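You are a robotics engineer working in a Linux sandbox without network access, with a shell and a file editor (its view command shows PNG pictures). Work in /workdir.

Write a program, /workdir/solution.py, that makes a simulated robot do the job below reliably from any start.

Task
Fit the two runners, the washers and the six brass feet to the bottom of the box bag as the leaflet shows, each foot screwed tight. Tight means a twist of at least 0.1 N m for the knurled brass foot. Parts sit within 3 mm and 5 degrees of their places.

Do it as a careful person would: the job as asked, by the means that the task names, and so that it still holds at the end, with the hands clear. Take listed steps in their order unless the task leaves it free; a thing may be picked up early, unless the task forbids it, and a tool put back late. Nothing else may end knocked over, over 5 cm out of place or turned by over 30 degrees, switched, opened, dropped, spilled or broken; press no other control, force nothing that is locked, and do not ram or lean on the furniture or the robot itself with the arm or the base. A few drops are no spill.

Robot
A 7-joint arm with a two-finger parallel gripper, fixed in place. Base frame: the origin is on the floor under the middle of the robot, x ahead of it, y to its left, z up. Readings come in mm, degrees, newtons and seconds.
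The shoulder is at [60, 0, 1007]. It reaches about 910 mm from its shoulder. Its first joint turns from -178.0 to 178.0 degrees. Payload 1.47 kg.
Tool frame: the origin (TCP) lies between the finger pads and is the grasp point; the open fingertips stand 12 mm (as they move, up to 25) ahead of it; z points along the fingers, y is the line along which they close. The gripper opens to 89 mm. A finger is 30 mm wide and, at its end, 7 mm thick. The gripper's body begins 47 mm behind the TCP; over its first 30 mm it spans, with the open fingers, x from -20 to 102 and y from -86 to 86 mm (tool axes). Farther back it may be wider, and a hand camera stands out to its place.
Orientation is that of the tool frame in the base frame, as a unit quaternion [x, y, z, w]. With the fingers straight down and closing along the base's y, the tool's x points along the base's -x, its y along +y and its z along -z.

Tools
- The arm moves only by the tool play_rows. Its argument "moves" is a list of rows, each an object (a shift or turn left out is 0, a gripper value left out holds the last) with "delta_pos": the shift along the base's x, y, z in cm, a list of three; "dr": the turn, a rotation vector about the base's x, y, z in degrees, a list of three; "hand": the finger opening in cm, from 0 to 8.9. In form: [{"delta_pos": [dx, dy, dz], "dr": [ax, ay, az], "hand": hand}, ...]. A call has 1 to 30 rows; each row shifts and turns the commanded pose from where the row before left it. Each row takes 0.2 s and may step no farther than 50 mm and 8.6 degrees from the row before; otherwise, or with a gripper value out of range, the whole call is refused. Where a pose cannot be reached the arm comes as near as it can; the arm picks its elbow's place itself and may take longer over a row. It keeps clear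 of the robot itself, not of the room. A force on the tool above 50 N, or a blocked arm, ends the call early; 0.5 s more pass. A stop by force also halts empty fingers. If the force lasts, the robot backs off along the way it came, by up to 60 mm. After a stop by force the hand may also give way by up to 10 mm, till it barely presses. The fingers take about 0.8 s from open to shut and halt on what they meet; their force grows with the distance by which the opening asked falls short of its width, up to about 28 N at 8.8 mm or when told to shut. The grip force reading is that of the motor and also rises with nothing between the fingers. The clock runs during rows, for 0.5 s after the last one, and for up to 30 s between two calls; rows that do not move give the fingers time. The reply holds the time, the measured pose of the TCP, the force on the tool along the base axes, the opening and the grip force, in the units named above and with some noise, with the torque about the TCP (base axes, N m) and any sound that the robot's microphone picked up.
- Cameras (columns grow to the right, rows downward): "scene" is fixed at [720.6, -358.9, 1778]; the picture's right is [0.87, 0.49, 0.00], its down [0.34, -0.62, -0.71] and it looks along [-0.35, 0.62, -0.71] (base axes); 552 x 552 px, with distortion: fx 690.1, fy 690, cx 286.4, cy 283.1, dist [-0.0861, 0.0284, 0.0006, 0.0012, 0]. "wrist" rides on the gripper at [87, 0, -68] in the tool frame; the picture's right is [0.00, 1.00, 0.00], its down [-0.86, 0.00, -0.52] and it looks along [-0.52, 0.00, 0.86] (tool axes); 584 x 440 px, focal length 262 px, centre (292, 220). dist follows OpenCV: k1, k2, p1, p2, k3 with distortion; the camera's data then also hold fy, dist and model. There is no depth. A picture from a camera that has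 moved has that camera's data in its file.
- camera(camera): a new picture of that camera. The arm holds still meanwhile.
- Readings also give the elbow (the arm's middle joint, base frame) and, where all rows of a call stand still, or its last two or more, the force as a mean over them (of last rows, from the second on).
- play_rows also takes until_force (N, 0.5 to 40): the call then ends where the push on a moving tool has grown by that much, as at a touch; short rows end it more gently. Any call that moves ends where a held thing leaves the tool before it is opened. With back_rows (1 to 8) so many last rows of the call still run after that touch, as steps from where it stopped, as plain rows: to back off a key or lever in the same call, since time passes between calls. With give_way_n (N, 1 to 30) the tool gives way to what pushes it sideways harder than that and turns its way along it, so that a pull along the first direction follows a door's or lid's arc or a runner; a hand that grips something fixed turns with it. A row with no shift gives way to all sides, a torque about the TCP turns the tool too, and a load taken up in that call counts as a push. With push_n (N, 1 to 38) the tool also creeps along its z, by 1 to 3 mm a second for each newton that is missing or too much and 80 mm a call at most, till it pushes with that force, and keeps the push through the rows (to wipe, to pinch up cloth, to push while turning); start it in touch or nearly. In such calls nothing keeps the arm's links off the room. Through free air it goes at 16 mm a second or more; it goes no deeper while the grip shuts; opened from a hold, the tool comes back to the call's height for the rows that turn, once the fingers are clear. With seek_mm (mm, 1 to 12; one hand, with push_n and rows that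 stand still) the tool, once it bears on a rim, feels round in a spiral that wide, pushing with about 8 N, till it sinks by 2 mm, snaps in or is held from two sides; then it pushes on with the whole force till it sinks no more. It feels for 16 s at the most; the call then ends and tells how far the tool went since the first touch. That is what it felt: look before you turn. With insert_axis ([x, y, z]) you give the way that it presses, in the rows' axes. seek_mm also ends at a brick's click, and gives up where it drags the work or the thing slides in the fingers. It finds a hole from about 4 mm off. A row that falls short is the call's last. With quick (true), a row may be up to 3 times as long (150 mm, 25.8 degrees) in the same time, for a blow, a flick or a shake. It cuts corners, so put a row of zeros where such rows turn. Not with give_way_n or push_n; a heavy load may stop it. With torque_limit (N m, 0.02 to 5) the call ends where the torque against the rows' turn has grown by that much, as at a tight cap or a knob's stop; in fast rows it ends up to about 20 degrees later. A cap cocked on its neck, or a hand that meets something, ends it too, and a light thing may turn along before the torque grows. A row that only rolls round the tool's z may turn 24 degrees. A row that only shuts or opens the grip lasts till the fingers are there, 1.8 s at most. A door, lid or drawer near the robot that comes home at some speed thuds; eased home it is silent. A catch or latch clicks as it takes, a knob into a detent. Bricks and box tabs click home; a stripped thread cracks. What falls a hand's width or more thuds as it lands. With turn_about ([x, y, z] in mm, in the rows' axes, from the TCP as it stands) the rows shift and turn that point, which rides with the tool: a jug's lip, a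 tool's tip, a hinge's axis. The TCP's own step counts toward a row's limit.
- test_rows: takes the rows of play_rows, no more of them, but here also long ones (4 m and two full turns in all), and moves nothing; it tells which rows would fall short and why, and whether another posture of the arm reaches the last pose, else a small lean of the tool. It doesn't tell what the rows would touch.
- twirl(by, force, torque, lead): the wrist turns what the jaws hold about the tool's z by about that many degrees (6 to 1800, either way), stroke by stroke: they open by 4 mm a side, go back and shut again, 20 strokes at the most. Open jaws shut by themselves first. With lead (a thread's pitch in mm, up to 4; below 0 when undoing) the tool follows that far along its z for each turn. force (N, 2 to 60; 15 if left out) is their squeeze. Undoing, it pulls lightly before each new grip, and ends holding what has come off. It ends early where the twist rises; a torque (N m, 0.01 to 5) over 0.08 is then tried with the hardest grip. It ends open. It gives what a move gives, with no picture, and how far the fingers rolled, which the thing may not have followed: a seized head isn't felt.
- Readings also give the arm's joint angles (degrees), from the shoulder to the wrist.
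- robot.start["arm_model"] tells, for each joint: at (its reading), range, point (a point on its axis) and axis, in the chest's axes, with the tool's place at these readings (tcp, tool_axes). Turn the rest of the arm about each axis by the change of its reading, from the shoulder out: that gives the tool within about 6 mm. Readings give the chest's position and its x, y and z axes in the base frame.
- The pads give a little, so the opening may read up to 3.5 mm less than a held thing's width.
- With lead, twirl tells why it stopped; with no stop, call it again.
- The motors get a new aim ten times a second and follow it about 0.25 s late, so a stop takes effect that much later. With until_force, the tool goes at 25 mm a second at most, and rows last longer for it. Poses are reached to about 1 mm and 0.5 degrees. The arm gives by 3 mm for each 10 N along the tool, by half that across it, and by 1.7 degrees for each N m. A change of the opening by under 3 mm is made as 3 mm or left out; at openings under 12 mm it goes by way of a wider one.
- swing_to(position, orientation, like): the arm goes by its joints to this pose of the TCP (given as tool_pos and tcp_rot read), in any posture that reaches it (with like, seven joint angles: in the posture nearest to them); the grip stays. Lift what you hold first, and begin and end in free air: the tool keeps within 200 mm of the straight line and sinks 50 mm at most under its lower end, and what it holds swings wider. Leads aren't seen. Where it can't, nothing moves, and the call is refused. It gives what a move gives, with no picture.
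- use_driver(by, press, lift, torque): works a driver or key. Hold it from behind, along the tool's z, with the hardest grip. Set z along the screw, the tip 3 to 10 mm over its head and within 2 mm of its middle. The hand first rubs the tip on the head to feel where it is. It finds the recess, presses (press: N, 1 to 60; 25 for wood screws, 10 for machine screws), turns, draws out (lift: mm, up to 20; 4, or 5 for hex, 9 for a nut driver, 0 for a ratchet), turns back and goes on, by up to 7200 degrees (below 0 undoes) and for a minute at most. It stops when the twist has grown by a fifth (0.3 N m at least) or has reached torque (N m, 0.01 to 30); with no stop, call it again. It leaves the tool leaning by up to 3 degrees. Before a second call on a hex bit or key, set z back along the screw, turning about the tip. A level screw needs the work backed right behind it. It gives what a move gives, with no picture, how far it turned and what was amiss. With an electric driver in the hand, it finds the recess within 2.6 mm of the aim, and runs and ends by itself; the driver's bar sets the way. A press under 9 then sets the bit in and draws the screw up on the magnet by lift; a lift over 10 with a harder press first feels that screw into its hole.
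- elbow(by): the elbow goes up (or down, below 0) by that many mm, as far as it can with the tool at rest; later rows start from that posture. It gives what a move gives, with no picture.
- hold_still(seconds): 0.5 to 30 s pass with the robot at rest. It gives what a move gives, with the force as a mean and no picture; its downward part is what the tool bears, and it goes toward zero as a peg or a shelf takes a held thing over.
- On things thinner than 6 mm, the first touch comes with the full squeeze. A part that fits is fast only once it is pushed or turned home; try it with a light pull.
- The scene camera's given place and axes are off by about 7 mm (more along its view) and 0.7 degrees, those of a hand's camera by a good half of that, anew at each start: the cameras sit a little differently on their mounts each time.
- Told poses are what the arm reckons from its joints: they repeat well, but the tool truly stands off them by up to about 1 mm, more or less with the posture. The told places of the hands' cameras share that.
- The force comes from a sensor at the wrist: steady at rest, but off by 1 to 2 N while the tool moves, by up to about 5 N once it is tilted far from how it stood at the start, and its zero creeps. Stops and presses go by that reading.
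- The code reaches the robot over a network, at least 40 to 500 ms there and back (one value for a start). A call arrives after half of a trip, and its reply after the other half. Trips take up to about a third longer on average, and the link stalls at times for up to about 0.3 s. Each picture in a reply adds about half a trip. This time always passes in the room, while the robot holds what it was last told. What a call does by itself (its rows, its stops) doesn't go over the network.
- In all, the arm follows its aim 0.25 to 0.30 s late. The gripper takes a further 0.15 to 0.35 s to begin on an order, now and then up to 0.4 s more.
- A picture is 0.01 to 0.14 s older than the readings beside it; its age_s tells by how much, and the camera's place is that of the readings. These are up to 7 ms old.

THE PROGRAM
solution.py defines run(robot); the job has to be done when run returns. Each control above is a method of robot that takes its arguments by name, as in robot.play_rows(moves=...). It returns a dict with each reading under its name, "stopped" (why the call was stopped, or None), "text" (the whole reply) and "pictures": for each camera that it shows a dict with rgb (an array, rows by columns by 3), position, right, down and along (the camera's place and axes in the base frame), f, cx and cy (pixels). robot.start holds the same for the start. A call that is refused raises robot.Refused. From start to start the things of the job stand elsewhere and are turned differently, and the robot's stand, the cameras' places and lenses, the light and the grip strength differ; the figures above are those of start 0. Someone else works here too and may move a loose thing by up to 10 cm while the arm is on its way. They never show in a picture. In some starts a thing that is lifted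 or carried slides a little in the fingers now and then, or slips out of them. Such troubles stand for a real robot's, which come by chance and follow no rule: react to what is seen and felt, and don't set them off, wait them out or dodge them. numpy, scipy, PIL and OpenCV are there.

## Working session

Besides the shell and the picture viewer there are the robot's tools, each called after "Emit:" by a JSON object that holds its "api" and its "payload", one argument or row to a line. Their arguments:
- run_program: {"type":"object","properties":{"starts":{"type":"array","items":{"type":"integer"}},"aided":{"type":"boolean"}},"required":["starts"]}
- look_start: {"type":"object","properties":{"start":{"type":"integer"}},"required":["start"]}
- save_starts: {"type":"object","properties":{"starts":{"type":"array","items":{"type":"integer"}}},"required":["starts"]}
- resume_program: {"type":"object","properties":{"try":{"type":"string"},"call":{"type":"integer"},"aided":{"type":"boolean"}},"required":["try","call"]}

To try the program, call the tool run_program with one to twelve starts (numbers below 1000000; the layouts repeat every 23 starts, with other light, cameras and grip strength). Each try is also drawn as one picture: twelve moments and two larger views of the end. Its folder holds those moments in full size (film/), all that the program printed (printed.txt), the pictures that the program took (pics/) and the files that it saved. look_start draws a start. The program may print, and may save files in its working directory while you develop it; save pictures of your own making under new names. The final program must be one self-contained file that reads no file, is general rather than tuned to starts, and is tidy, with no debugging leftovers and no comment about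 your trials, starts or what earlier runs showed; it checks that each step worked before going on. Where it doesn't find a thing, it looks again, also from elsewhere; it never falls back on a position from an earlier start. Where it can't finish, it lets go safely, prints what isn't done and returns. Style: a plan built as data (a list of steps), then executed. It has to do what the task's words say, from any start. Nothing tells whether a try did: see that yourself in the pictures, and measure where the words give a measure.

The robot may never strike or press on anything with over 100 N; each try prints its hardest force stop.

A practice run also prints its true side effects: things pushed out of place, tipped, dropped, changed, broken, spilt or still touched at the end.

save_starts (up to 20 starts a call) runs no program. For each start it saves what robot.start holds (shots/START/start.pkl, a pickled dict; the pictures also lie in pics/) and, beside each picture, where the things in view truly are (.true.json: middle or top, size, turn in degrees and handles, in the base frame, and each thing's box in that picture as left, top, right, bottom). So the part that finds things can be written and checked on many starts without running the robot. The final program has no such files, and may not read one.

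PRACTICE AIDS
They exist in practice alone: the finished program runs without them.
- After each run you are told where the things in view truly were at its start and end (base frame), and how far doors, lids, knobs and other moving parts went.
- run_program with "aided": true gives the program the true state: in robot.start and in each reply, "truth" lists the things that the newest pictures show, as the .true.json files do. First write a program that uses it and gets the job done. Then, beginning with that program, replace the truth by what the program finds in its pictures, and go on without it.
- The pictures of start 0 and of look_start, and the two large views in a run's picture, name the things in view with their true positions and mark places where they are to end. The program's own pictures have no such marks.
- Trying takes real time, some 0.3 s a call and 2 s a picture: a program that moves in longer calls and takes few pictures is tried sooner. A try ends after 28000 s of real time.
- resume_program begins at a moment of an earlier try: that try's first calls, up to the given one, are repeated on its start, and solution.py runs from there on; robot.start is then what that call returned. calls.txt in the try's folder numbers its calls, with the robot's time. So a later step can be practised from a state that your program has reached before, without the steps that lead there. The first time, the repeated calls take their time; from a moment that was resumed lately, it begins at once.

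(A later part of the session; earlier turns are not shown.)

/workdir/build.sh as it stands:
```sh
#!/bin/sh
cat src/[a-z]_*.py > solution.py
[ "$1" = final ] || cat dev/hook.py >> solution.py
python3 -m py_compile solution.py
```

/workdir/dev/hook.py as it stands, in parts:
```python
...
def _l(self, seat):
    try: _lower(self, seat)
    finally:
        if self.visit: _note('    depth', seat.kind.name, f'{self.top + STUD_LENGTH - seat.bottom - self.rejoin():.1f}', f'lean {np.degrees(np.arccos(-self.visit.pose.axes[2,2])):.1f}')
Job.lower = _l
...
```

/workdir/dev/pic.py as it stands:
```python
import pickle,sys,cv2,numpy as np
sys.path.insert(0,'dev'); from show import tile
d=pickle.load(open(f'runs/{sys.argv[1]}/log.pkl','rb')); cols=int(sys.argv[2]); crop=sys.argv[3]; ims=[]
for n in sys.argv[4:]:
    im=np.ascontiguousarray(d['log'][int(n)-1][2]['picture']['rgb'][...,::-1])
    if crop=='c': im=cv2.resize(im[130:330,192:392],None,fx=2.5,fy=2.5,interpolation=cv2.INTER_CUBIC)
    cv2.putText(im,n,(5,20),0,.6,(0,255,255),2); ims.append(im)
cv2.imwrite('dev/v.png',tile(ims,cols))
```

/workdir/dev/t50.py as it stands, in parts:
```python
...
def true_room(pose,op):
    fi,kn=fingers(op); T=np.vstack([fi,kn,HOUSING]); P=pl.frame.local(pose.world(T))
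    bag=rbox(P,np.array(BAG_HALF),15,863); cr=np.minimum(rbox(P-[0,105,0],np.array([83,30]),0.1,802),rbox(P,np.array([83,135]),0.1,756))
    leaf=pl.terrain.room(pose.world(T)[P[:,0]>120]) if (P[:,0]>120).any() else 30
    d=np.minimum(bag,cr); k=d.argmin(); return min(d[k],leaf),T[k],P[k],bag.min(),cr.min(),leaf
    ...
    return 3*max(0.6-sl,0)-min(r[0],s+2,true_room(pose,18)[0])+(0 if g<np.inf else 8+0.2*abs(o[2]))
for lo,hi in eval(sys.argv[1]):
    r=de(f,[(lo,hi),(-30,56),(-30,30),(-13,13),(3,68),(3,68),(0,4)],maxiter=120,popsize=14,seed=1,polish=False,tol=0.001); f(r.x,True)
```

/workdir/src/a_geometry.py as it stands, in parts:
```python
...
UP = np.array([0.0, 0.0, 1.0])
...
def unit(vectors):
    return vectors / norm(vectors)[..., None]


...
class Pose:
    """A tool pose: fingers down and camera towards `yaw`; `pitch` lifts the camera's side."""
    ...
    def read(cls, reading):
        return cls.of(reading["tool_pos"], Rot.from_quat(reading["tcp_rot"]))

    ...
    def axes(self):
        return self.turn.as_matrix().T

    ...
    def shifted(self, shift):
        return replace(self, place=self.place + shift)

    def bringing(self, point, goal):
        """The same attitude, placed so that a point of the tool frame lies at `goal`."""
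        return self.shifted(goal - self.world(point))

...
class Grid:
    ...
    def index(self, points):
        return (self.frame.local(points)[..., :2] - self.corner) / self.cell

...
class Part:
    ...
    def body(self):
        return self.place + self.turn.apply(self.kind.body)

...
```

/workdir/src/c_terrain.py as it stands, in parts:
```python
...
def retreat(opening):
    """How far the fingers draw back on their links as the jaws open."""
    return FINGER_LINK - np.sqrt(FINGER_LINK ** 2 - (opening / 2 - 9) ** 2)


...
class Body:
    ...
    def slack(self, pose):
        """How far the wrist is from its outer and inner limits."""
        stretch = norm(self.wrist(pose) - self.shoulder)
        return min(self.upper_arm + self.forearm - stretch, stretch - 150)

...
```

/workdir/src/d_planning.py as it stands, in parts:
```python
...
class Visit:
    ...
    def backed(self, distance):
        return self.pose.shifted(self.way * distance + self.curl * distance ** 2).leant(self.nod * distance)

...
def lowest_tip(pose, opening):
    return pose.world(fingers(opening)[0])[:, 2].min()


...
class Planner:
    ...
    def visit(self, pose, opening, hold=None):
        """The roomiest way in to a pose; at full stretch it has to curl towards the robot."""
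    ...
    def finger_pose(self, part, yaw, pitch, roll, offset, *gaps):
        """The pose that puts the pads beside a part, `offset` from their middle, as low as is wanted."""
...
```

Emit:
{"api": "resume_program", "payload": {
  "try": "022_start5",
  "call": 492,
  "aided": true
}}

```text
start 5: the program ran to its end; ended at 1249 s after 23 calls; force stops 0; side effects: none; picture: runs/031_start5/film.png
truly, at the start (base frame, mm): tan leather runner middle [263.0, 406.0, 759.0], turned -49.0 degrees; tan leather runner middle [306.0, 442.0, 759.0], turned -49.0 degrees; black washer middle [178.0, 603.0, 758.0], turned -39.0 degrees; black washer middle [216.0, 649.0, 758.0], turned -39.0 degrees; black washer middle [254.0, 696.0, 758.0], turned -39.0 degrees; black washer middle [456.0, 359.0, 758.0], turned -41.0 degrees; black washer middle [495.0, 404.0, 758.0], turned -41.0 degrees; black washer middle [535.0, 449.0, 758.0], turned -41.0 degrees; knurled brass foot middle [112.0, 531.0, 747.0], turned 144.0 degrees; knurled brass foot middle [151.0, 751.0, 747.0], turned 41.0 degrees; knurled brass foot middle [376.0, 313.0, 747.0], turned 123.0 degrees; knurled brass foot middle [597.0, 523.0, 747.0], turned 31.0 degrees; knurled brass foot middle [479.0, 254.0, 747.0], turned 130.0 degrees; upturned box bag middle [372.0, 549.0, 816.0], turned -45.0 degrees; runner rest middle [284.0, 424.0, 747.0], turned -49.0 degrees; fittings board middle [515.0, 386.0, 751.0], turned -41.0 degrees
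truly, at the end (base frame, mm): tan leather runner middle [399.0, 576.0, 867.0], turned -45.0 degrees; tan leather runner middle [347.0, 524.0, 867.0], turned -45.0 degrees; black washer middle [460.0, 516.0, 873.0], turned -58.0 degrees; black washer middle [407.0, 464.0, 873.0], turned -111.0 degrees; black washer middle [348.0, 524.0, 873.0], turned -69.0 degrees; black washer middle [287.0, 584.0, 873.0], turned -3.0 degrees; black washer middle [340.0, 636.0, 873.0], turned 7.0 degrees; black washer middle [399.0, 576.0, 873.0], turned -11.0 degrees; knurled brass foot middle [347.0, 524.0, 886.0], turned 174.0 degrees; knurled brass foot middle [460.0, 516.0, 886.0], turned -149.0 degrees; knurled brass foot middle [340.0, 636.0, 886.0], turned -168.0 degrees; knurled brass foot middle [287.0, 584.0, 886.0], turned 135.0 degrees; knurled brass foot middle [400.0, 576.0, 886.0], turned -154.0 degrees; runner rest middle [285.0, 424.0, 747.0], turned -49.0 degrees; upturned box bag middle [372.0, 548.0, 816.0], turned -45.0 degrees; fittings board middle [515.0, 386.0, 751.0], turned -41.0 degrees
```

```bash
cd /workdir; cut -c1-260 runs/031_start5/trace.txt
```

```text
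    map 0 [0, 0, 2] edge 328. top 863.5 [-1.8  3.4 -1.5  0.1  0.6  0. ]
visit -8.346238 [-0.  -0.1  1. ] [-0. -0.  0.] 0.8
  4 play_rows t1217 [417.8 683.3 828.4] F [0.9 1.6 1.3] g 70.8 J [ 54.  69.  19. -14.  62. -25.] stopped in row 8: the force on the tool changed by as much a []
  5 hold_still t1218 [416.8 683.  829.6] F [1.7 2.8 2. ] g 70.8 J [ 54.  69.  19. -14.  62. -25.] None []
   at 59.6 [-0.  -0.4  1.2] [1.7 2.8 2. ] [-240.  170. -100.] [([371.0, 550.0, 816.0], -45.0, 0)]
  7 play_rows t1219 [416.4 682.8 828.8] F [0.4 1.1 0.3] g 71.3 J [ 54.  69.  19. -14.  62. -25.] stopped in row 2: the force on the tool changed by as much a []
  8 hold_still t1220 [417.5 684.  829.1] F [-0.1  0.4  0.3] g 71.3 J [ 55.  69.  19. -14.  62. -25.] None []
   at 60. [0.7 0.7 0.3] [-0.1  0.4  0.3] [-90.  10.  20.] [([394.0, 684.0, 747.0], 45.0, 0), ([372.0, 550.0, 816.0], -45.0, 0)]
visit -10.74429 [-0.1 -0.2  1. ] [-0. -0.  0.] 0.5
  13 elbow t1232 [376.6 668.3 939.2] F [0.2 0.8 0.4] g 71.3 J [  53.   49.   22.  -18.   62. -124.] None []
  16 play_rows t1238 [386.6 695.7 837.4] F [2.3 2.  1.6] g 88.8 J [  56.   64.   20.  -20.   58. -125.] stopped in row 3: the force on the tool changed by as much a []
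  17 hold_still t1239 [386.4 695.4 838.3] F [2.6 3.  1.9] g 88.8 J [  56.   63.   20.  -20.   57. -125.] None []
   at 69. [-0.3  0.   0.9] [2.6 3.  1.9] [-340.   80.  230.] [([394.0, 684.0, 747.0], 45.0, 0), ([370.0, 548.0, 814.0], -45.0, 1)]
  19 play_rows t1240 [386.6 695.5 838.5] F [2.4 3.5 1.7] g 88.8 J [  56.   63.   20.  -20.   57. -125.] stopped in row 3: the force on the tool changed by as much a []
  20 hold_still t1242 [386.5 695.1 838.7] F [2.2 3.4 2. ] g 88.8 J [  56.   63.   20.  -20.   56. -125.] None []
   at 70.1 [-0.  -0.   0.2] [2.2 3.4 2. ] [-320.  100.  200.] [([370.0, 548.0, 814.0], -44.0, 1)]
real 80 calls 23 t 1248.8 {'play_rows': 56, 'hold_still': 17, 'camera': 3, 'elbow': 1}
```

```bash
cd /workdir; cat > dev/t51.py <<'E'
src=open('dev/t50.py').read(); exec(src[:src.index('for lo,hi')])
for o in ([45, 14, -1.5, -11.9, 3, 50], [150.5, -9.5, -12, 10.4, 3.9, 67.1]):
    pose = pl.finger_pose(p, pl.frame.yaw + o[0], *o[1:]); op = round(18 + o[4] + o[5]); v = pl.visit(pose, op)
    for at in range(90,-1,-10): print(at,[np.round(x,1).tolist() for x in true_room(v.backed(at),op)])
E
python3 dev/t51.py; python3 dev/pic.py 031_start5 2 f 6 18
```

```text
90 [11.4, [-15.0, -46.7, -14.7], [75.2, 81.4, 868.1], 11.4, 34.3, 59.0]
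80 [9.5, [-15.0, -47.9, -24.1], [73.5, 81.6, 867.2], 9.5, 24.4, 58.29999923706055]
70 [8.1, [-15.0, -48.5, -28.8], [73.1, 82.1, 861.8], 8.1, 14.8, 52.599998474121094]
60 [3.0, [-7.0, -67.0, -41.8], [64.1, 99.5, 866.0], 3.0, 6.2, 47.5]
50 [-3.5, [-7.0, -72.8, -45.5], [60.3, 103.9, 859.5], -3.5, 3.9, 41.599998474121094]
40 [-6.7, [-7.0, -78.7, -49.1], [56.5, 108.2, 853.0], -6.7, 2.2, 33.20000076293945]
30 [-7.3, [-7.0, -78.4, -57.0], [56.1, 107.6, 850.7], -7.3, 0.5, 25.399999618530273]
20 [-6.1, [-7.0, -78.4, -57.0], [57.1, 108.4, 840.8], -6.1, -1.1, 19.700000762939453]
10 [-4.9, [-7.0, -78.4, -57.0], [58.0, 109.2, 830.9], -4.9, -2.8, 14.699999809265137]
0 [-3.8, [-56.5, -15.0, -101.0], [61.2, 24.2, 853.2], -3.8, -3.2, 7.199999809265137]
90 [-0.7, [15.0, -55.1, -16.2], [64.3, 48.6, 859.5], -0.7, 35.5, 59.0]
80 [-1.1, [15.0, -56.3, -25.6], [63.9, 47.6, 858.7], -1.1, 26.5, 59.0]
70 [-1.5, [15.0, -57.5, -35.0], [63.5, 46.6, 857.9], -1.5, 18.1, 59.0]
60 [-2.4, [7.0, -75.0, -50.2], [61.2, 27.0, 860.6], -2.4, 11.9, 58.099998474121094]
50 [-5.8, [7.0, -86.0, -59.0], [56.6, 17.6, 857.2], -5.8, 10.7, 48.099998474121094]
40 [-6.0, [7.0, -86.0, -59.0], [59.0, 18.6, 847.6], -6.0, 10.6, 38.79999923706055]
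30 [-4.1, [70.0, -13.0, -76.0], [36.2, 111.9, 858.9], -4.1, 10.6, 31.399999618530273]
20 [-5.1, [70.0, -13.0, -76.0], [38.6, 112.9, 849.3], -5.1, 10.6, 24.799999237060547]
10 [-4.1, [70.0, -13.0, -76.0], [41.0, 113.9, 839.6], -4.1, 8.9, 17.399999618530273]
0 [-3.1, [70.0, -13.0, -76.0], [43.5, 114.9, 830.0], -3.1, 6.2, 7.599999904632568]
```

View /workdir/dev/v.png

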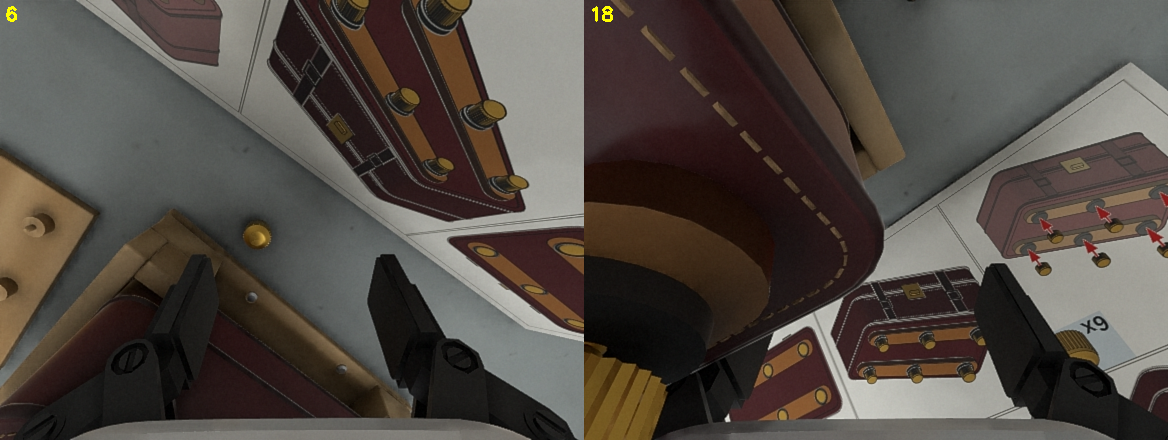

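```bash
cd /workdir; cat > dev/t52.py <<'E'
src=open('dev/t50.py').read(); exec(src[:src.index('def f(')])
def make(o,side,face):
    yaw,pitch,roll,off,op,tx,ty=o; op=round(op)
    pose=Pose(p.place,pl.frame.yaw+yaw,pitch,roll); x,y,z=pose.axes
    push=unit(-side*face*y*[1,1,0])      # face=1 inner
    tip=np.array([off,side*(op/2+(0 if face>0 else 7)),25-retreat(op)])
    pose=pose.bringing(tip,p.place-push*11.5+UP*(DEPTH-6.75))
    return pose,op,push,unit(np.array([tx,ty,1.]))@pl.frame.axes
DEPTH=7
def f(o,side,face,show=False):
    pose,op,push,way=make(o,side,face); lp=push@pl.frame.axes.T
    op2=max(op-40,0) if face>0 else min(op+40,89)
    poses=[(pose.shifted(way*a),op) for a in range(0,131,13)]+[(pose,op2)]
    R=[true_room(a,b) for a,b in poses]; r=min(R,key=lambda r:r[0]); sl=min(body.slack(a) for a,b in poses)
    low=min(lowest_tip(pose,op),lowest_tip(pose,op2))-741; travel=abs(op2-op)/2-2.5
    if show: print(side,face,np.round(o,1),[np.round(x,1).tolist() for x in r],f'slack {sl:.1f} low {low:.1f} push',lp*travel,f'end {R[0][0]:.1f}',flush=True)
    return 3*max(0.6-sl,0)-r[0]+2*max(-low,0)+max(9-lp[0]*travel,0)
for side,face,lo,hi in eval(sys.argv[1]):
    r=de(f,[(lo,hi),(-30,56),(-45,45),(-14,14),(0,89),(-.5,.5),(-.8,.8)],args=(side,face),maxiter=70,popsize=10,seed=1,polish=False,tol=0.001); f(r.x,side,face,True)
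E
time (python3 dev/t52.py "[(-1,1,10,120),(1,-1,10,120),(-1,1,120,164)]" > dev/o1.txt & python3 dev/t52.py "[(1,1,-120,-10),(-1,-1,-120,-10)]" > dev/o2.txt; wait); cat dev/o1.txt dev/o2.txt
```

```text
-1 1 [ 45.2  14.2  -1.9 -13.8  68.   -0.1   0.1] [-3.6, [-56.5, -15.0, -101.0], [61.4, 26.4, 853.4], -3.6, -2.0, 6.800000190734863] slack 0.8 low 0.5 push [ 12.3 -12.4   0. ] end -3.6
1 -1 [ 44.1   8.8   0.2 -13.4  23.4  -0.1  -0.7] [-16.8, [-56.5, 3.0, -82.0], [47.8, 57.4, 846.2], -16.8, -16.5, 37.0] slack 0.6 low 5.8 push [ 12.2 -12.6   0. ] end -16.8
-1 1 [145.4  -8.8 -14.2  13.3  83.7  -0.1   0. ] [-3.7, [21.9, -50.8, -99.6], [61.3, 53.8, 852.4], -3.7, 8.3, 5.699999809265137] slack 2.9 low -0.2 push [ 9.4 14.8  0. ] end -3.7
1 1 [-40.2  -5.8  22.6 -13.8  80.8   0.   -0.5] [0.1, [-56.5, 15.0, -94.7], [65.1, 76.6, 861.9], 0.1, 9.0, 3.200000047683716] slack 0.9 low 0.1 push [11.8 12.9  0. ] end 0.1
-1 -1 [-30.8  -2.5   9.1  -6.1  11.3  -0.1  -0.1] [-13.0, [-49.9, 15.0, -82.0], [46.5, 51.5, 850.0], -13.0, -1.7, 33.900001525878906] slack 0.6 low 0.3 push [ 9.1 15.   0. ] end -13.0
real	1m53.185s
user	3m8.176s
sys	0m0.476s
```

```bash
cd /workdir; sed -i 's/np.arccos(-self.visit.pose.axes\[2,2\])/np.arccos(min(1,-self.visit.pose.axes[2,2]))/' dev/hook.py; ./build.sh
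```

```text
(no output)
```

Emit:
{"api": "run_program", "payload": {
  "starts": [23,24,25,26,27,29,30,31,32,33,34,36],
  "aided": true
}}

```text
start 23: the program ran to its end; ended at 1905 s after 517 calls; force stops 0; side effects: none; picture: runs/032_start23/film.png
truly, at the start (base frame, mm): tan leather runner middle [234.0, 350.0, 759.0], turned -49.0 degrees; tan leather runner middle [276.0, 386.0, 759.0], turned -49.0 degrees; black washer middle [168.0, 590.0, 758.0], turned -45.0 degrees; black washer middle [211.0, 632.0, 758.0], turned -45.0 degrees; black washer middle [253.0, 674.0, 758.0], turned -45.0 degrees; black washer middle [438.0, 268.0, 758.0], turned -45.0 degrees; black washer middle [480.0, 311.0, 758.0], turned -45.0 degrees; black washer middle [522.0, 353.0, 758.0], turned -45.0 degrees; knurled brass foot middle [186.0, 521.0, 747.0], turned -140.0 degrees; knurled brass foot middle [120.0, 494.0, 747.0], turned 46.0 degrees; knurled brass foot middle [287.0, 628.0, 747.0], turned -131.0 degrees; knurled brass foot middle [621.0, 399.0, 747.0], turned -124.0 degrees; knurled brass foot middle [548.0, 487.0, 747.0], turned -13.0 degrees; knurled brass foot middle [536.0, 429.0, 747.0], turned -77.0 degrees; red tint bottle middle [515.0, 99.0, 782.0], turned -49.0 degrees; brown polish jar middle [570.0, 44.0, 766.0], turned -50.0 degrees
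truly, at the end (base frame, mm): tan leather runner middle [400.0, 504.0, 867.0], turned -45.0 degrees; tan leather runner middle [347.0, 453.0, 867.0], turned -45.0 degrees; black washer middle [460.0, 444.0, 873.0], turned -81.0 degrees; black washer middle [340.0, 564.0, 873.0], turned -14.0 degrees; black washer middle [287.0, 513.0, 873.0], turned -18.0 degrees; black washer middle [399.0, 505.0, 873.0], turned -13.0 degrees; knurled brass foot middle [460.0, 445.0, 882.0], turned 129.0 degrees; knurled brass foot middle [288.0, 513.0, 882.0], turned -21.0 degrees; knurled brass foot middle [400.0, 505.0, 882.0], turned -94.0 degrees; knurled brass foot middle [340.0, 565.0, 882.0], turned -21.0 degrees; knurled brass foot middle [408.0, 393.0, 882.0], turned 77.0 degrees; upturned box bag middle [372.0, 477.0, 816.0], turned -45.0 degrees; runner rest middle [255.0, 368.0, 747.0], turned -49.0 degrees; fittings board middle [499.0, 291.0, 751.0], turned -45.0 degrees; red tint bottle middle [515.0, 99.0, 782.0], turned -49.0 degrees; black tint bottle middle [571.0, 155.0, 782.0], turned -25.0 degrees
lay the near runner: the runner has slid in the jaws
screw on the near left foot: the arm was stopped: stopped in row 5: the held thing left the tool; the commanded pose is now the measured one
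screw on the near middle foot: the arm was stopped: stopped in row 10: the held thing left the tool; the commanded pose is now the measured one
The job is done.

start 24: the program ran to its end; ended at 1902 s after 427 calls; force stops 0; side effects: none; picture: runs/032_start24/film.png
truly, at the start (base frame, mm): tan leather runner middle [333.0, 173.0, 759.0], turned -89.0 degrees; tan leather runner middle [389.0, 173.0, 759.0], turned -89.0 degrees; black washer middle [449.0, 370.0, 758.0], turned -90.0 degrees; black washer middle [509.0, 370.0, 758.0], turned -90.0 degrees; black washer middle [569.0, 370.0, 758.0], turned -90.0 degrees; black washer middle [380.0, -7.0, 758.0], turned -89.0 degrees; black washer middle [440.0, -6.0, 758.0], turned -89.0 degrees; black washer middle [500.0, -5.0, 758.0], turned -89.0 degrees; knurled brass foot middle [366.0, 354.0, 747.0], turned 28.0 degrees; knurled brass foot middle [634.0, 346.0, 747.0], turned 32.0 degrees; knurled brass foot middle [489.0, 484.0, 747.0], turned 42.0 degrees; knurled brass foot middle [698.0, 152.0, 747.0], turned 97.0 degrees; knurled brass foot middle [608.0, -109.0, 747.0], turned 39.0 degrees; upturned box bag middle [551.0, 175.0, 816.0], turned -90.0 degrees; fittings board middle [509.0, 397.0, 751.0], turned -90.0 degrees; runner rest middle [361.0, 173.0, 747.0], turned -89.0 degrees
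truly, at the end (base frame, mm): tan leather runner middle [590.0, 173.0, 867.0], turned -90.0 degrees; tan leather runner middle [516.0, 175.0, 867.0], turned 90.0 degrees; black washer middle [590.0, 89.0, 873.0], turned -121.0 degrees; black washer middle [516.0, 175.0, 873.0], turned -91.0 degrees; black washer middle [590.0, 173.0, 873.0], turned -75.0 degrees; black washer middle [516.0, 89.0, 873.0], turned -29.0 degrees; knurled brass foot middle [590.0, 174.0, 882.0], turned -6.0 degrees; knurled brass foot middle [516.0, 174.0, 882.0], turned 116.0 degrees; knurled brass foot middle [590.0, 89.0, 882.0], turned 63.0 degrees; knurled brass foot middle [516.0, 89.0, 882.0], turned 74.0 degrees; upturned box bag middle [550.0, 174.0, 816.0], turned -90.0 degrees; runner rest middle [361.0, 173.0, 747.0], turned -89.0 degrees; fittings board middle [440.0, -33.0, 751.0], turned -89.0 degrees; fittings board middle [509.0, 397.0, 751.0], turned -90.0 degrees; red tint bottle middle [384.0, -194.0, 782.0], turned -94.0 degrees; black tint bottle middle [463.0, -194.0, 782.0], turned -70.0 degrees
lay the near runner: the arm was stopped: stopped in row 7: the held thing left the tool; the commanded pose is now the measured one
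The job is done.

start 25: the program ran to its end; ended at 1860 s after 474 calls; force stops 0; side effects: none; picture: runs/032_start25/film.png
truly, at the start (base frame, mm): tan leather runner middle [453.0, 206.0, 759.0], turned -103.0 degrees; tan leather runner middle [507.0, 193.0, 759.0], turned -103.0 degrees; black washer middle [526.0, 369.0, 758.0], turned -80.0 degrees; black washer middle [585.0, 379.0, 758.0], turned -80.0 degrees; black washer middle [644.0, 390.0, 758.0], turned -80.0 degrees; black washer middle [549.0, -20.0, 758.0], turned -90.0 degrees; black washer middle [609.0, -20.0, 758.0], turned -90.0 degrees; black washer middle [669.0, -20.0, 758.0], turned -90.0 degrees; knurled brass foot middle [702.0, 400.0, 747.0], turned 27.0 degrees; knurled brass foot middle [793.0, 361.0, 747.0], turned 52.0 degrees; knurled brass foot middle [760.0, 152.0, 747.0], turned -67.0 degrees; knurled brass foot middle [481.0, -102.0, 747.0], turned -20.0 degrees; knurled brass foot middle [533.0, 52.0, 747.0], turned -130.0 degrees; knurled brass foot middle [550.0, -134.0, 747.0], turned -46.0 degrees; runner rest middle [480.0, 200.0, 747.0], turned -103.0 degrees
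truly, at the end (base frame, mm): tan leather runner middle [690.0, 174.0, 867.0], turned -90.0 degrees; tan leather runner middle [617.0, 174.0, 867.0], turned -90.0 degrees; black washer middle [616.0, 259.0, 873.0], turned -91.0 degrees; black washer middle [690.0, 89.0, 873.0], turned -98.0 degrees; black washer middle [690.0, 174.0, 873.0], turned -98.0 degrees; black washer middle [616.0, 90.0, 873.0], turned -75.0 degrees; black washer middle [689.0, 259.0, 873.0], turned -72.0 degrees; black washer middle [616.0, 174.0, 873.0], turned -76.0 degrees; knurled brass foot middle [616.0, 89.0, 882.0], turned -25.0 degrees; knurled brass foot middle [616.0, 174.0, 882.0], turned 38.0 degrees; knurled brass foot middle [616.0, 259.0, 882.0], turned -105.0 degrees; knurled brass foot middle [690.0, 174.0, 882.0], turned 29.0 degrees; knurled brass foot middle [690.0, 259.0, 882.0], turned -94.0 degrees; knurled brass foot middle [690.0, 89.0, 882.0], turned -129.0 degrees; runner rest middle [480.0, 200.0, 747.0], turned -103.0 degrees; upturned box bag middle [650.0, 174.0, 816.0], turned -90.0 degrees
put on the near left washer: the washer has tipped over on its stud
screw on the far right foot: the foot has moved
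The job is done.

start 26: the program ran to its end; ended at 1793 s after 424 calls; force stops 0; side effects: none; picture: runs/032_start26/film.png
truly, at the start (base frame, mm): tan leather runner middle [155.0, 435.0, 759.0], turned -34.0 degrees; tan leather runner middle [187.0, 482.0, 759.0], turned -34.0 degrees; black washer middle [77.0, 584.0, 758.0], turned -47.0 degrees; black washer middle [121.0, 626.0, 758.0], turned -47.0 degrees; black washer middle [164.0, 667.0, 758.0], turned -47.0 degrees; black washer middle [362.0, 349.0, 758.0], turned -43.0 degrees; black washer middle [403.0, 393.0, 758.0], turned -43.0 degrees; black washer middle [444.0, 437.0, 758.0], turned -43.0 degrees; knurled brass foot middle [185.0, 765.0, 747.0], turned 125.0 degrees; knurled brass foot middle [-5.0, 547.0, 747.0], turned 87.0 degrees; knurled brass foot middle [250.0, 718.0, 747.0], turned 169.0 degrees; knurled brass foot middle [534.0, 439.0, 747.0], turned 88.0 degrees; knurled brass foot middle [444.0, 589.0, 747.0], turned -55.0 degrees; knurled brass foot middle [493.0, 301.0, 747.0], turned -103.0 degrees; runner rest middle [171.0, 458.0, 747.0], turned -34.0 degrees; upturned box bag middle [301.0, 549.0, 816.0], turned -45.0 degrees
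truly, at the end (base frame, mm): tan leather runner middle [329.0, 575.0, 867.0], turned -45.0 degrees; tan leather runner middle [277.0, 524.0, 867.0], turned -45.0 degrees; black washer middle [389.0, 515.0, 873.0], turned -77.0 degrees; black washer middle [329.0, 575.0, 873.0], turned -78.0 degrees; black washer middle [217.0, 584.0, 873.0], turned -57.0 degrees; black washer middle [269.0, 635.0, 873.0], turned -12.0 degrees; black washer middle [337.0, 463.0, 873.0], turned 21.0 degrees; knurled brass foot middle [337.0, 463.0, 882.0], turned -28.0 degrees; knurled brass foot middle [217.0, 583.0, 882.0], turned -134.0 degrees; knurled brass foot middle [269.0, 636.0, 882.0], turned -177.0 degrees; knurled brass foot middle [329.0, 576.0, 882.0], turned -93.0 degrees; knurled brass foot middle [389.0, 516.0, 882.0], turned 0.0 degrees; upturned box bag middle [301.0, 548.0, 816.0], turned -45.0 degrees; runner rest middle [171.0, 458.0, 747.0], turned -34.0 degrees; fittings board middle [423.0, 375.0, 751.0], turned -43.0 degrees; red tint bottle middle [444.0, 170.0, 782.0], turned -49.0 degrees
The job is done.

start 27: the program ran to its end; ended at 1773 s after 418 calls; force stops 0; side effects: none; picture: runs/032_start27/film.png
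truly, at the start (base frame, mm): tan leather runner middle [445.0, 93.0, 759.0], turned -88.0 degrees; tan leather runner middle [501.0, 95.0, 759.0], turned -88.0 degrees; black washer middle [549.0, 270.0, 758.0], turned -90.0 degrees; black washer middle [609.0, 270.0, 758.0], turned -90.0 degrees; black washer middle [669.0, 270.0, 758.0], turned -90.0 degrees; black washer middle [547.0, -115.0, 758.0], turned -88.0 degrees; black washer middle [607.0, -113.0, 758.0], turned -88.0 degrees; black washer middle [667.0, -112.0, 758.0], turned -88.0 degrees; knurled brass foot middle [568.0, 373.0, 747.0], turned 108.0 degrees; knurled brass foot middle [468.0, 293.0, 747.0], turned -11.0 degrees; knurled brass foot middle [574.0, 220.0, 747.0], turned 64.0 degrees; knurled brass foot middle [461.0, -74.0, 747.0], turned 136.0 degrees; knurled brass foot middle [772.0, -108.0, 747.0], turned -175.0 degrees; knurled brass foot middle [446.0, -171.0, 747.0], turned -53.0 degrees; runner rest middle [473.0, 94.0, 747.0], turned -88.0 degrees; upturned box bag middle [651.0, 75.0, 816.0], turned -90.0 degrees
truly, at the end (base frame, mm): tan leather runner middle [690.0, 75.0, 867.0], turned -90.0 degrees; tan leather runner middle [616.0, 75.0, 867.0], turned -90.0 degrees; black washer middle [617.0, 159.0, 873.0], turned -89.0 degrees; black washer middle [690.0, -11.0, 873.0], turned -109.0 degrees; black washer middle [690.0, 159.0, 873.0], turned -103.0 degrees; black washer middle [617.0, 74.0, 873.0], turned -54.0 degrees; black washer middle [690.0, 74.0, 873.0], turned -39.0 degrees; knurled brass foot middle [616.0, 74.0, 882.0], turned -154.0 degrees; knurled brass foot middle [617.0, 159.0, 882.0], turned -37.0 degrees; knurled brass foot middle [691.0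, 159.0, 882.0], turned 169.0 degrees; knurled brass foot middle [690.0, -11.0, 882.0], turned -162.0 degrees; knurled brass foot middle [690.0, 74.0, 882.0], turned -30.0 degrees; runner rest middle [473.0, 94.0, 747.0], turned -88.0 degrees; upturned box bag middle [651.0, 74.0, 816.0], turned -90.0 degrees; fittings board middle [607.0, -140.0, 751.0], turned -88.0 degrees; fittings board middle [593.0, 293.0, 751.0], turned -91.0 degrees
screw on the near right foot: the arm was stopped: it fell short
The job is done.

start 29: the program ran to its end; ended at 2092 s after 571 calls; force stops 0; side effects: none; picture: runs/032_start29/film.png
truly, at the start (base frame, mm): tan leather runner middle [172.0, 349.0, 759.0], turned -45.0 degrees; tan leather runner middle [211.0, 388.0, 759.0], turned -45.0 degrees; black washer middle [97.0, 522.0, 758.0], turned -45.0 degrees; black washer middle [139.0, 564.0, 758.0], turned -45.0 degrees; black washer middle [182.0, 606.0, 758.0], turned -45.0 degrees; black washer middle [390.0, 231.0, 758.0], turned -23.0 degrees; black washer middle [414.0, 286.0, 758.0], turned -23.0 degrees; black washer middle [437.0, 341.0, 758.0], turned -23.0 degrees; knurled brass foot middle [223.0, 746.0, 747.0], turned -173.0 degrees; knurled brass foot middle [58.0, 461.0, 747.0], turned 152.0 degrees; knurled brass foot middle [117.0, 630.0, 755.0], turned 90.0 degrees; knurled brass foot middle [307.0, 219.0, 747.0], turned -121.0 degrees; knurled brass foot middle [182.0, 274.0, 747.0], turned 65.0 degrees; knurled brass foot middle [352.0, 165.0, 747.0], turned -108.0 degrees; upturned box bag middle [301.0, 478.0, 816.0], turned -45.0 degrees; runner rest middle [191.0, 368.0, 747.0], turned -45.0 degrees
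truly, at the end (base frame, mm): tan leather runner middle [329.0, 505.0, 867.0], turned -45.0 degrees; tan leather runner middle [277.0, 454.0, 867.0], turned -45.0 degrees; black washer middle [277.0, 453.0, 873.0], turned 6.0 degrees; black washer middle [389.0, 445.0, 873.0], turned -8.0 degrees; black washer middle [337.0, 393.0, 873.0], turned 23.0 degrees; knurled brass foot middle [389.0, 445.0, 882.0], turned 152.0 degrees; knurled brass foot middle [277.0, 453.0, 882.0], turned 92.0 degrees; knurled brass foot middle [329.0, 505.0, 882.0], turned 6.0 degrees; knurled brass foot middle [269.0, 565.0, 882.0], turned 47.0 degrees; knurled brass foot middle [337.0, 393.0, 882.0], turned -159.0 degrees; upturned box bag middle [301.0, 477.0, 816.0], turned -45.0 degrees; runner rest middle [192.0, 369.0, 747.0], turned -45.0 degrees; fittings board middle [438.0, 275.0, 751.0], turned -23.0 degrees; fittings board middle [120.0, 583.0, 751.0], turned -45.0 degrees; red tint bottle middle [444.0, 99.0, 782.0], turned -49.0 degrees; black tint bottle middle [500.0, 155.0, 782.0], turned -25.0 degrees
screw on the far middle foot: the arm was stopped: stopped in row 10: the held thing left the tool; the commanded pose is now the measured one
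screw on the far middle foot: the arm was stopped: stopped in row 5: the held thing left the tool; the commanded pose is now the measured one
screw on the near left foot: the arm was stopped: it fell short
The job is done.

start 30: the program ran to its end; ended at 2522 s after 780 calls; force stops 0; side effects: none; picture: runs/032_start30/film.png
truly, at the start (base frame, mm): tan leather runner middle [453.0, 257.0, 759.0], turned -83.0 degrees; tan leather runner middle [508.0, 264.0, 759.0], turned -83.0 degrees; black washer middle [549.0, 420.0, 758.0], turned -90.0 degrees; black washer middle [609.0, 420.0, 758.0], turned -90.0 degrees; black washer middle [669.0, 420.0, 758.0], turned -90.0 degrees; black washer middle [535.0, 37.0, 758.0], turned -90.0 degrees; black washer middle [595.0, 38.0, 758.0], turned -90.0 degrees; black washer middle [655.0, 38.0, 758.0], turned -90.0 degrees; knurled brass foot middle [445.0, 398.0, 747.0], turned -114.0 degrees; knurled brass foot middle [760.0, 434.0, 747.0], turned 3.0 degrees; knurled brass foot middle [732.0, 518.0, 747.0], turned -55.0 degrees; knurled brass foot middle [752.0, 3.0, 747.0], turned 87.0 degrees; knurled brass foot middle [749.0, 71.0, 747.0], turned -114.0 degrees; knurled brass foot middle [556.0, -77.0, 747.0], turned 74.0 degrees; red tint bottle middle [484.0, -144.0, 782.0], turned -94.0 degrees; brown polish jar middle [484.0, -222.0, 766.0], turned -95.0 degrees
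truly, at the end (base frame, mm): tan leather runner middle [689.0, 226.0, 867.0], turned -90.0 degrees; tan leather runner middle [616.0, 225.0, 867.0], turned -90.0 degrees; black washer middle [690.0, 225.0, 873.0], turned -121.0 degrees; black washer middle [690.0, 141.0, 873.0], turned -102.0 degrees; black washer middle [689.0, 310.0, 873.0], turned -80.0 degrees; black washer middle [617.0, 310.0, 873.0], turned -55.0 degrees; black washer middle [616.0, 226.0, 873.0], turned -96.0 degrees; knurled brass foot middle [616.0, 310.0, 882.0], turned 128.0 degrees; knurled brass foot middle [616.0, 225.0, 882.0], turned 101.0 degrees; knurled brass foot middle [690.0, 140.0, 882.0], turned 50.0 degrees; knurled brass foot middle [690.0, 225.0, 882.0], turned -22.0 degrees; knurled brass foot middle [690.0, 310.0, 882.0], turned 157.0 degrees; runner rest middle [480.0, 261.0, 747.0], turned -83.0 degrees; upturned box bag middle [650.0, 225.0, 816.0], turned -90.0 degrees; fittings board middle [595.0, 11.0, 751.0], turned -90.0 degrees; red tint bottle middle [484.0, -144.0, 782.0], turned -94.0 degrees
lay the far runner: the runner has slid in the jaws
screw on the far left foot: the arm was stopped: stopped in row 5: the held thing left the tool; the commanded pose is now the measured one
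screw on the near left foot: the arm was stopped: stopped in row 5: the held thing left the tool; the commanded pose is now the measured one
screw on the near middle foot: the arm was stopped: stopped in row 8: the held thing left the tool; the commanded pose is now the measured one
screw on the near middle foot: the foot cannot be reached where it lies
screw on the near right foot: the foot cannot be reached where it lies
screw on the near right foot: the foot cannot be reached where it lies
screw on the near right foot: the foot cannot be looked at closely
screw on the near right foot: the foot cannot be reached where it lies
screw on the near right foot: the foot cannot be looked at closely
screw on the near right foot: the foot is not where it was seen
screw on the near right foot: the foot is not where it was seen
screw on the near right foot: the foot cannot be reached where it lies
screw on the near right foot: the foot cannot be reached where it lies
Not done: screw on the near right foot

start 31: the program ran to its end; ended at 1931 s after 417 calls; force stops 0; side effects: none; picture: runs/032_start31/film.png
truly, at the start (base frame, mm): tan leather runner middle [348.0, 57.0, 759.0], turned -79.0 degrees; tan leather runner middle [403.0, 67.0, 759.0], turned -79.0 degrees; black washer middle [432.0, 303.0, 758.0], turned -100.0 degrees; black washer middle [491.0, 293.0, 758.0], turned -100.0 degrees; black washer middle [550.0, 283.0, 758.0], turned -100.0 degrees; black washer middle [484.0, -155.0, 758.0], turned -93.0 degrees; black washer middle [544.0, -158.0, 758.0], turned -93.0 degrees; black washer middle [604.0, -162.0, 758.0], turned -93.0 degrees; knurled brass foot middle [362.0, 318.0, 747.0], turned 65.0 degrees; knurled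 brass foot middle [695.0, 366.0, 747.0], turned -48.0 degrees; knurled brass foot middle [437.0, 206.0, 747.0], turned 137.0 degrees; knurled brass foot middle [405.0, -201.0, 747.0], turned 90.0 degrees; knurled brass foot middle [665.0, -128.0, 747.0], turned -144.0 degrees; knurled brass foot middle [334.0, -74.0, 747.0], turned 176.0 degrees; upturned box bag middle [551.0, 75.0, 816.0], turned -90.0 degrees; fittings board middle [496.0, 319.0, 751.0], turned -100.0 degrees
truly, at the end (base frame, mm): tan leather runner middle [589.0, 75.0, 867.0], turned -90.0 degrees; tan leather runner middle [516.0, 74.0, 867.0], turned -90.0 degrees; black washer middle [590.0, 74.0, 873.0], turned -130.0 degrees; black washer middle [516.0, 74.0, 873.0], turned -113.0 degrees; black washer middle [515.0, 159.0, 873.0], turned -57.0 degrees; black washer middle [591.0, -11.0, 873.0], turned -65.0 degrees; black washer middle [516.0, -12.0, 873.0], turned -71.0 degrees; knurled brass foot middle [516.0, 74.0, 882.0], turned 15.0 degrees; knurled brass foot middle [516.0, -11.0, 882.0], turned -100.0 degrees; knurled brass foot middle [590.0, 74.0, 882.0], turned 137.0 degrees; knurled brass foot middle [516.0, 159.0, 882.0], turned 94.0 degrees; knurled brass foot middle [590.0, -11.0, 882.0], turned -173.0 degrees; upturned box bag middle [550.0, 74.0, 816.0], turned -90.0 degrees; runner rest middle [376.0, 62.0, 747.0], turned -79.0 degrees; fittings board middle [542.0, -185.0, 751.0], turned -93.0 degrees; fittings board middle [496.0, 319.0, 751.0], turned -100.0 degrees
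put on the far right washer: the washer has tipped over on its stud
screw on the far middle foot: the foot does not go on its stud
The job is done.

start 32: the program ran to its end; ended at 1867 s after 432 calls; force stops 0; side effects: none; picture: runs/032_start32/film.png
truly, at the start (base frame, mm): tan leather runner middle [279.0, 152.0, 759.0], turned -90.0 degrees; tan leather runner middle [335.0, 152.0, 759.0], turned -90.0 degrees; black washer middle [326.0, 395.0, 758.0], turned -88.0 degrees; black washer middle [386.0, 398.0, 758.0], turned -88.0 degrees; black washer middle [446.0, 400.0, 758.0], turned -88.0 degrees; black washer middle [383.0, -17.0, 758.0], turned -89.0 degrees; black washer middle [443.0, -17.0, 758.0], turned -89.0 degrees; black washer middle [503.0, -16.0, 758.0], turned -89.0 degrees; knurled brass foot middle [220.0, 224.0, 747.0], turned -155.0 degrees; knurled brass foot middle [576.0, 462.0, 747.0], turned 51.0 degrees; knurled brass foot middle [282.0, 311.0, 747.0], turned -19.0 degrees; knurled brass foot middle [433.0, -129.0, 747.0], turned -142.0 degrees; knurled brass foot middle [556.0, -28.0, 747.0], turned -74.0 degrees; knurled brass foot middle [313.0, -52.0, 747.0], turned 112.0 degrees; black tint bottle middle [363.0, -194.0, 782.0], turned -70.0 degrees; blue tint bottle middle [442.0, -194.0, 782.0], turned -106.0 degrees
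truly, at the end (base frame, mm): tan leather runner middle [489.0, 174.0, 867.0], turned -90.0 degrees; tan leather runner middle [415.0, 174.0, 867.0], turned 90.0 degrees; black washer middle [416.0, 174.0, 873.0], turned -122.0 degrees; black washer middle [490.0, 89.0, 873.0], turned -116.0 degrees; black washer middle [416.0, 259.0, 873.0], turned -100.0 degrees; black washer middle [416.0, 89.0, 873.0], turned -53.0 degrees; black washer middle [490.0, 174.0, 873.0], turned -56.0 degrees; black washer middle [489.0, 259.0, 873.0], turned -38.0 degrees; knurled brass foot middle [416.0, 89.0, 882.0], turned 130.0 degrees; knurled brass foot middle [416.0, 174.0, 882.0], turned 147.0 degrees; knurled brass foot middle [490.0, 174.0, 882.0], turned -56.0 degrees; knurled brass foot middle [490.0, 89.0, 882.0], turned -24.0 degrees; knurled brass foot middle [416.0, 259.0, 882.0], turned -29.0 degrees; knurled brass foot middle [490.0, 259.0, 882.0], turned 156.0 degrees; upturned box bag middle [450.0, 174.0, 816.0], turned -90.0 degrees; runner rest middle [307.0, 152.0, 747.0], turned -90.0 degrees
The job is done.

start 33: the program ran to its end; ended at 1273 s after 669 calls; force stops 0; side effects: none; picture: runs/032_start33/film.png
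truly, at the start (base frame, mm): tan leather runner middle [216.0, 440.0, 759.0], turned -32.0 degrees; tan leather runner middle [246.0, 488.0, 759.0], turned -32.0 degrees; black washer middle [127.0, 650.0, 758.0], turned -45.0 degrees; black washer middle [169.0, 692.0, 758.0], turned -45.0 degrees; black washer middle [211.0, 735.0, 758.0], turned -45.0 degrees; black washer middle [395.0, 370.0, 758.0], turned -43.0 degrees; black washer middle [436.0, 414.0, 758.0], turned -43.0 degrees; black washer middle [476.0, 458.0, 758.0], turned -43.0 degrees; knurled brass foot middle [111.0, 795.0, 747.0], turned 175.0 degrees; knurled brass foot middle [144.0, 589.0, 747.0], turned 108.0 degrees; knurled brass foot middle [36.0, 668.0, 747.0], turned 160.0 degrees; knurled brass foot middle [362.0, 270.0, 747.0], turned 147.0 degrees; knurled brass foot middle [507.0, 380.0, 755.0], turned -32.0 degrees; knurled brass foot middle [564.0, 372.0, 747.0], turned -31.0 degrees
truly, at the end (base frame, mm): tan leather runner middle [365.0, 611.0, 867.0], turned -45.0 degrees; tan leather runner middle [312.0, 560.0, 867.0], turned -45.0 degrees; black washer middle [365.0, 611.0, 873.0], turned -75.0 degrees; black washer middle [339.0, 586.0, 865.0], turned -70.0 degrees; black washer middle [425.0, 551.0, 873.0], turned -55.0 degrees; black washer middle [305.0, 671.0, 873.0], turned 108.0 degrees; black washer middle [309.0, 616.0, 865.0], turned -59.0 degrees; black washer middle [252.0, 619.0, 873.0], turned 33.0 degrees; knurled brass foot middle [111.0, 795.0, 747.0], turned 175.0 degrees; knurled brass foot middle [36.0, 668.0, 747.0], turned 160.0 degrees; knurled brass foot middle [362.0, 270.0, 747.0], turned 147.0 degrees; knurled brass foot middle [507.0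, 380.0, 755.0], turned -32.0 degrees; knurled brass foot middle [564.0, 372.0, 747.0], turned -31.0 degrees; runner rest middle [231.0, 464.0, 747.0], turned -32.0 degrees; upturned box bag middle [336.0, 583.0, 816.0], turned -45.0 degrees; fittings board middle [455.0, 396.0, 751.0], turned -43.0 degrees
put on the far right washer: the washer has tipped over on its stud
put on the far right washer: the washer has moved
put on the near left washer: the washer has tipped over on its stud
put on the near left washer: the washer has moved
put on the near left washer: the washer has tipped over on its stud
put on the near left washer: the washer has moved
put on the near left washer: the washer has moved
put on the near middle washer: the washer has moved
put on the near middle washer: the washer has moved
put on the near middle washer: the washer has moved
put on the near middle washer: the washer has moved
put on the near middle washer: the washer has moved
put on the near middle washer: the washer has moved
put on the near middle washer: the washer has moved
put on the near middle washer: the washer has moved
put on the near middle washer: the washer has moved
Not done: put on the near middle washer; put on the near right washer; screw on the far left foot; screw on the far middle foot; screw on the far right foot; screw on the near left foot; screw on the near middle foot; screw on the near right foot

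start 34: the program ran to its end; ended at 1828 s after 431 calls; force stops 0; side effects: none; picture: runs/032_start34/film.png
truly, at the start (base frame, mm): tan leather runner middle [454.0, 181.0, 759.0], turned -84.0 degrees; tan leather runner middle [509.0, 187.0, 759.0], turned -84.0 degrees; black washer middle [549.0, 370.0, 758.0], turned -90.0 degrees; black washer middle [609.0, 370.0, 758.0], turned -90.0 degrees; black washer middle [669.0, 370.0, 758.0], turned -90.0 degrees; black washer middle [503.0, -43.0, 758.0], turned -98.0 degrees; black washer middle [562.0, -52.0, 758.0], turned -98.0 degrees; black washer middle [622.0, -60.0, 758.0], turned -98.0 degrees; knurled brass foot middle [436.0, 388.0, 747.0], turned -107.0 degrees; knurled brass foot middle [747.0, 404.0, 747.0], turned 163.0 degrees; knurled brass foot middle [754.0, -61.0, 747.0], turned -31.0 degrees; knurled brass foot middle [679.0, 12.0, 747.0], turned -162.0 degrees; knurled brass foot middle [702.0, -37.0, 747.0], turned -96.0 degrees; upturned box bag middle [651.0, 175.0, 816.0], turned -90.0 degrees; runner rest middle [482.0, 184.0, 747.0], turned -84.0 degrees; fittings board middle [558.0, -78.0, 751.0], turned -98.0 degrees
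truly, at the end (base frame, mm): tan leather runner middle [690.0, 174.0, 867.0], turned -90.0 degrees; tan leather runner middle [617.0, 173.0, 867.0], turned -90.0 degrees; black washer middle [616.0, 258.0, 873.0], turned -87.0 degrees; black washer middle [616.0, 174.0, 873.0], turned -101.0 degrees; black washer middle [690.0, 174.0, 873.0], turned -101.0 degrees; black washer middle [690.0, 259.0, 873.0], turned -82.0 degrees; black washer middle [690.0, 89.0, 873.0], turned -85.0 degrees; black washer middle [616.0, 89.0, 873.0], turned -85.0 degrees; knurled brass foot middle [616.0, 89.0, 882.0], turned -179.0 degrees; knurled brass foot middle [616.0, 174.0, 882.0], turned -153.0 degrees; knurled brass foot middle [616.0, 259.0, 882.0], turned 149.0 degrees; knurled brass foot middle [690.0, 259.0, 882.0], turned -18.0 degrees; knurled brass foot middle [690.0, 89.0, 882.0], turned -58.0 degrees; knurled brass foot middle [690.0, 174.0, 882.0], turned -79.0 degrees; runner rest middle [482.0, 184.0, 747.0], turned -84.0 degrees; upturned box bag middle [650.0, 174.0, 816.0], turned -90.0 degrees
put on the near left washer: the washer has tipped over on its stud
The job is done.

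start 36: the program ran to its end; ended at 1865 s after 449 calls; force stops 0; side effects: none; picture: runs/032_start36/film.png
truly, at the start (base frame, mm): tan leather runner middle [234.0, 332.0, 759.0], turned -36.0 degrees; tan leather runner middle [267.0, 377.0, 759.0], turned -36.0 degrees; black washer middle [162.0, 544.0, 758.0], turned -45.0 degrees; black washer middle [204.0, 586.0, 758.0], turned -45.0 degrees; black washer middle [247.0, 629.0, 758.0], turned -45.0 degrees; black washer middle [458.0, 296.0, 758.0], turned -69.0 degrees; black washer middle [514.0, 317.0, 758.0], turned -69.0 degrees; black washer middle [570.0, 339.0, 758.0], turned -69.0 degrees; knurled brass foot middle [292.0, 674.0, 747.0], turned -44.0 degrees; knurled brass foot middle [92.0, 528.0, 747.0], turned -97.0 degrees; knurled brass foot middle [215.0, 539.0, 747.0], turned 50.0 degrees; knurled brass foot middle [542.0, 229.0, 749.0], turned 30.0 degrees; knurled brass foot middle [590.0, 441.0, 747.0], turned 22.0 degrees; knurled brass foot middle [423.0, 163.0, 747.0], turned -120.0 degrees; red tint bottle middle [515.0, 99.0, 782.0], turned -49.0 degrees; black tint bottle middle [571.0, 155.0, 782.0], turned -25.0 degrees
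truly, at the end (base frame, mm): tan leather runner middle [399.0, 505.0, 867.0], turned -45.0 degrees; tan leather runner middle [347.0, 453.0, 867.0], turned -45.0 degrees; black washer middle [460.0, 445.0, 873.0], turned -69.0 degrees; black washer middle [399.0, 505.0, 873.0], turned -46.0 degrees; black washer middle [339.0, 565.0, 873.0], turned -41.0 degrees; black washer middle [408.0, 393.0, 873.0], turned -55.0 degrees; black washer middle [287.0, 513.0, 873.0], turned -44.0 degrees; knurled brass foot middle [288.0, 513.0, 882.0], turned -136.0 degrees; knurled brass foot middle [460.0, 445.0, 882.0], turned -50.0 degrees; knurled brass foot middle [408.0, 393.0, 882.0], turned -144.0 degrees; knurled brass foot middle [340.0, 565.0, 882.0], turned 59.0 degrees; knurled brass foot middle [400.0, 505.0, 882.0], turned -89.0 degrees; upturned box bag middle [372.0, 477.0, 816.0], turned -45.0 degrees; runner rest middle [251.0, 355.0, 747.0], turned -36.0 degrees; fittings board middle [513.0, 284.0, 751.0], turned -69.0 degrees; fittings board middle [185.0, 605.0, 751.0], turned -45.0 degrees
put on the near middle washer: the washer has tipped over on its stud
screw on the far left foot: the foot does not go on its stud
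The job is done.
```

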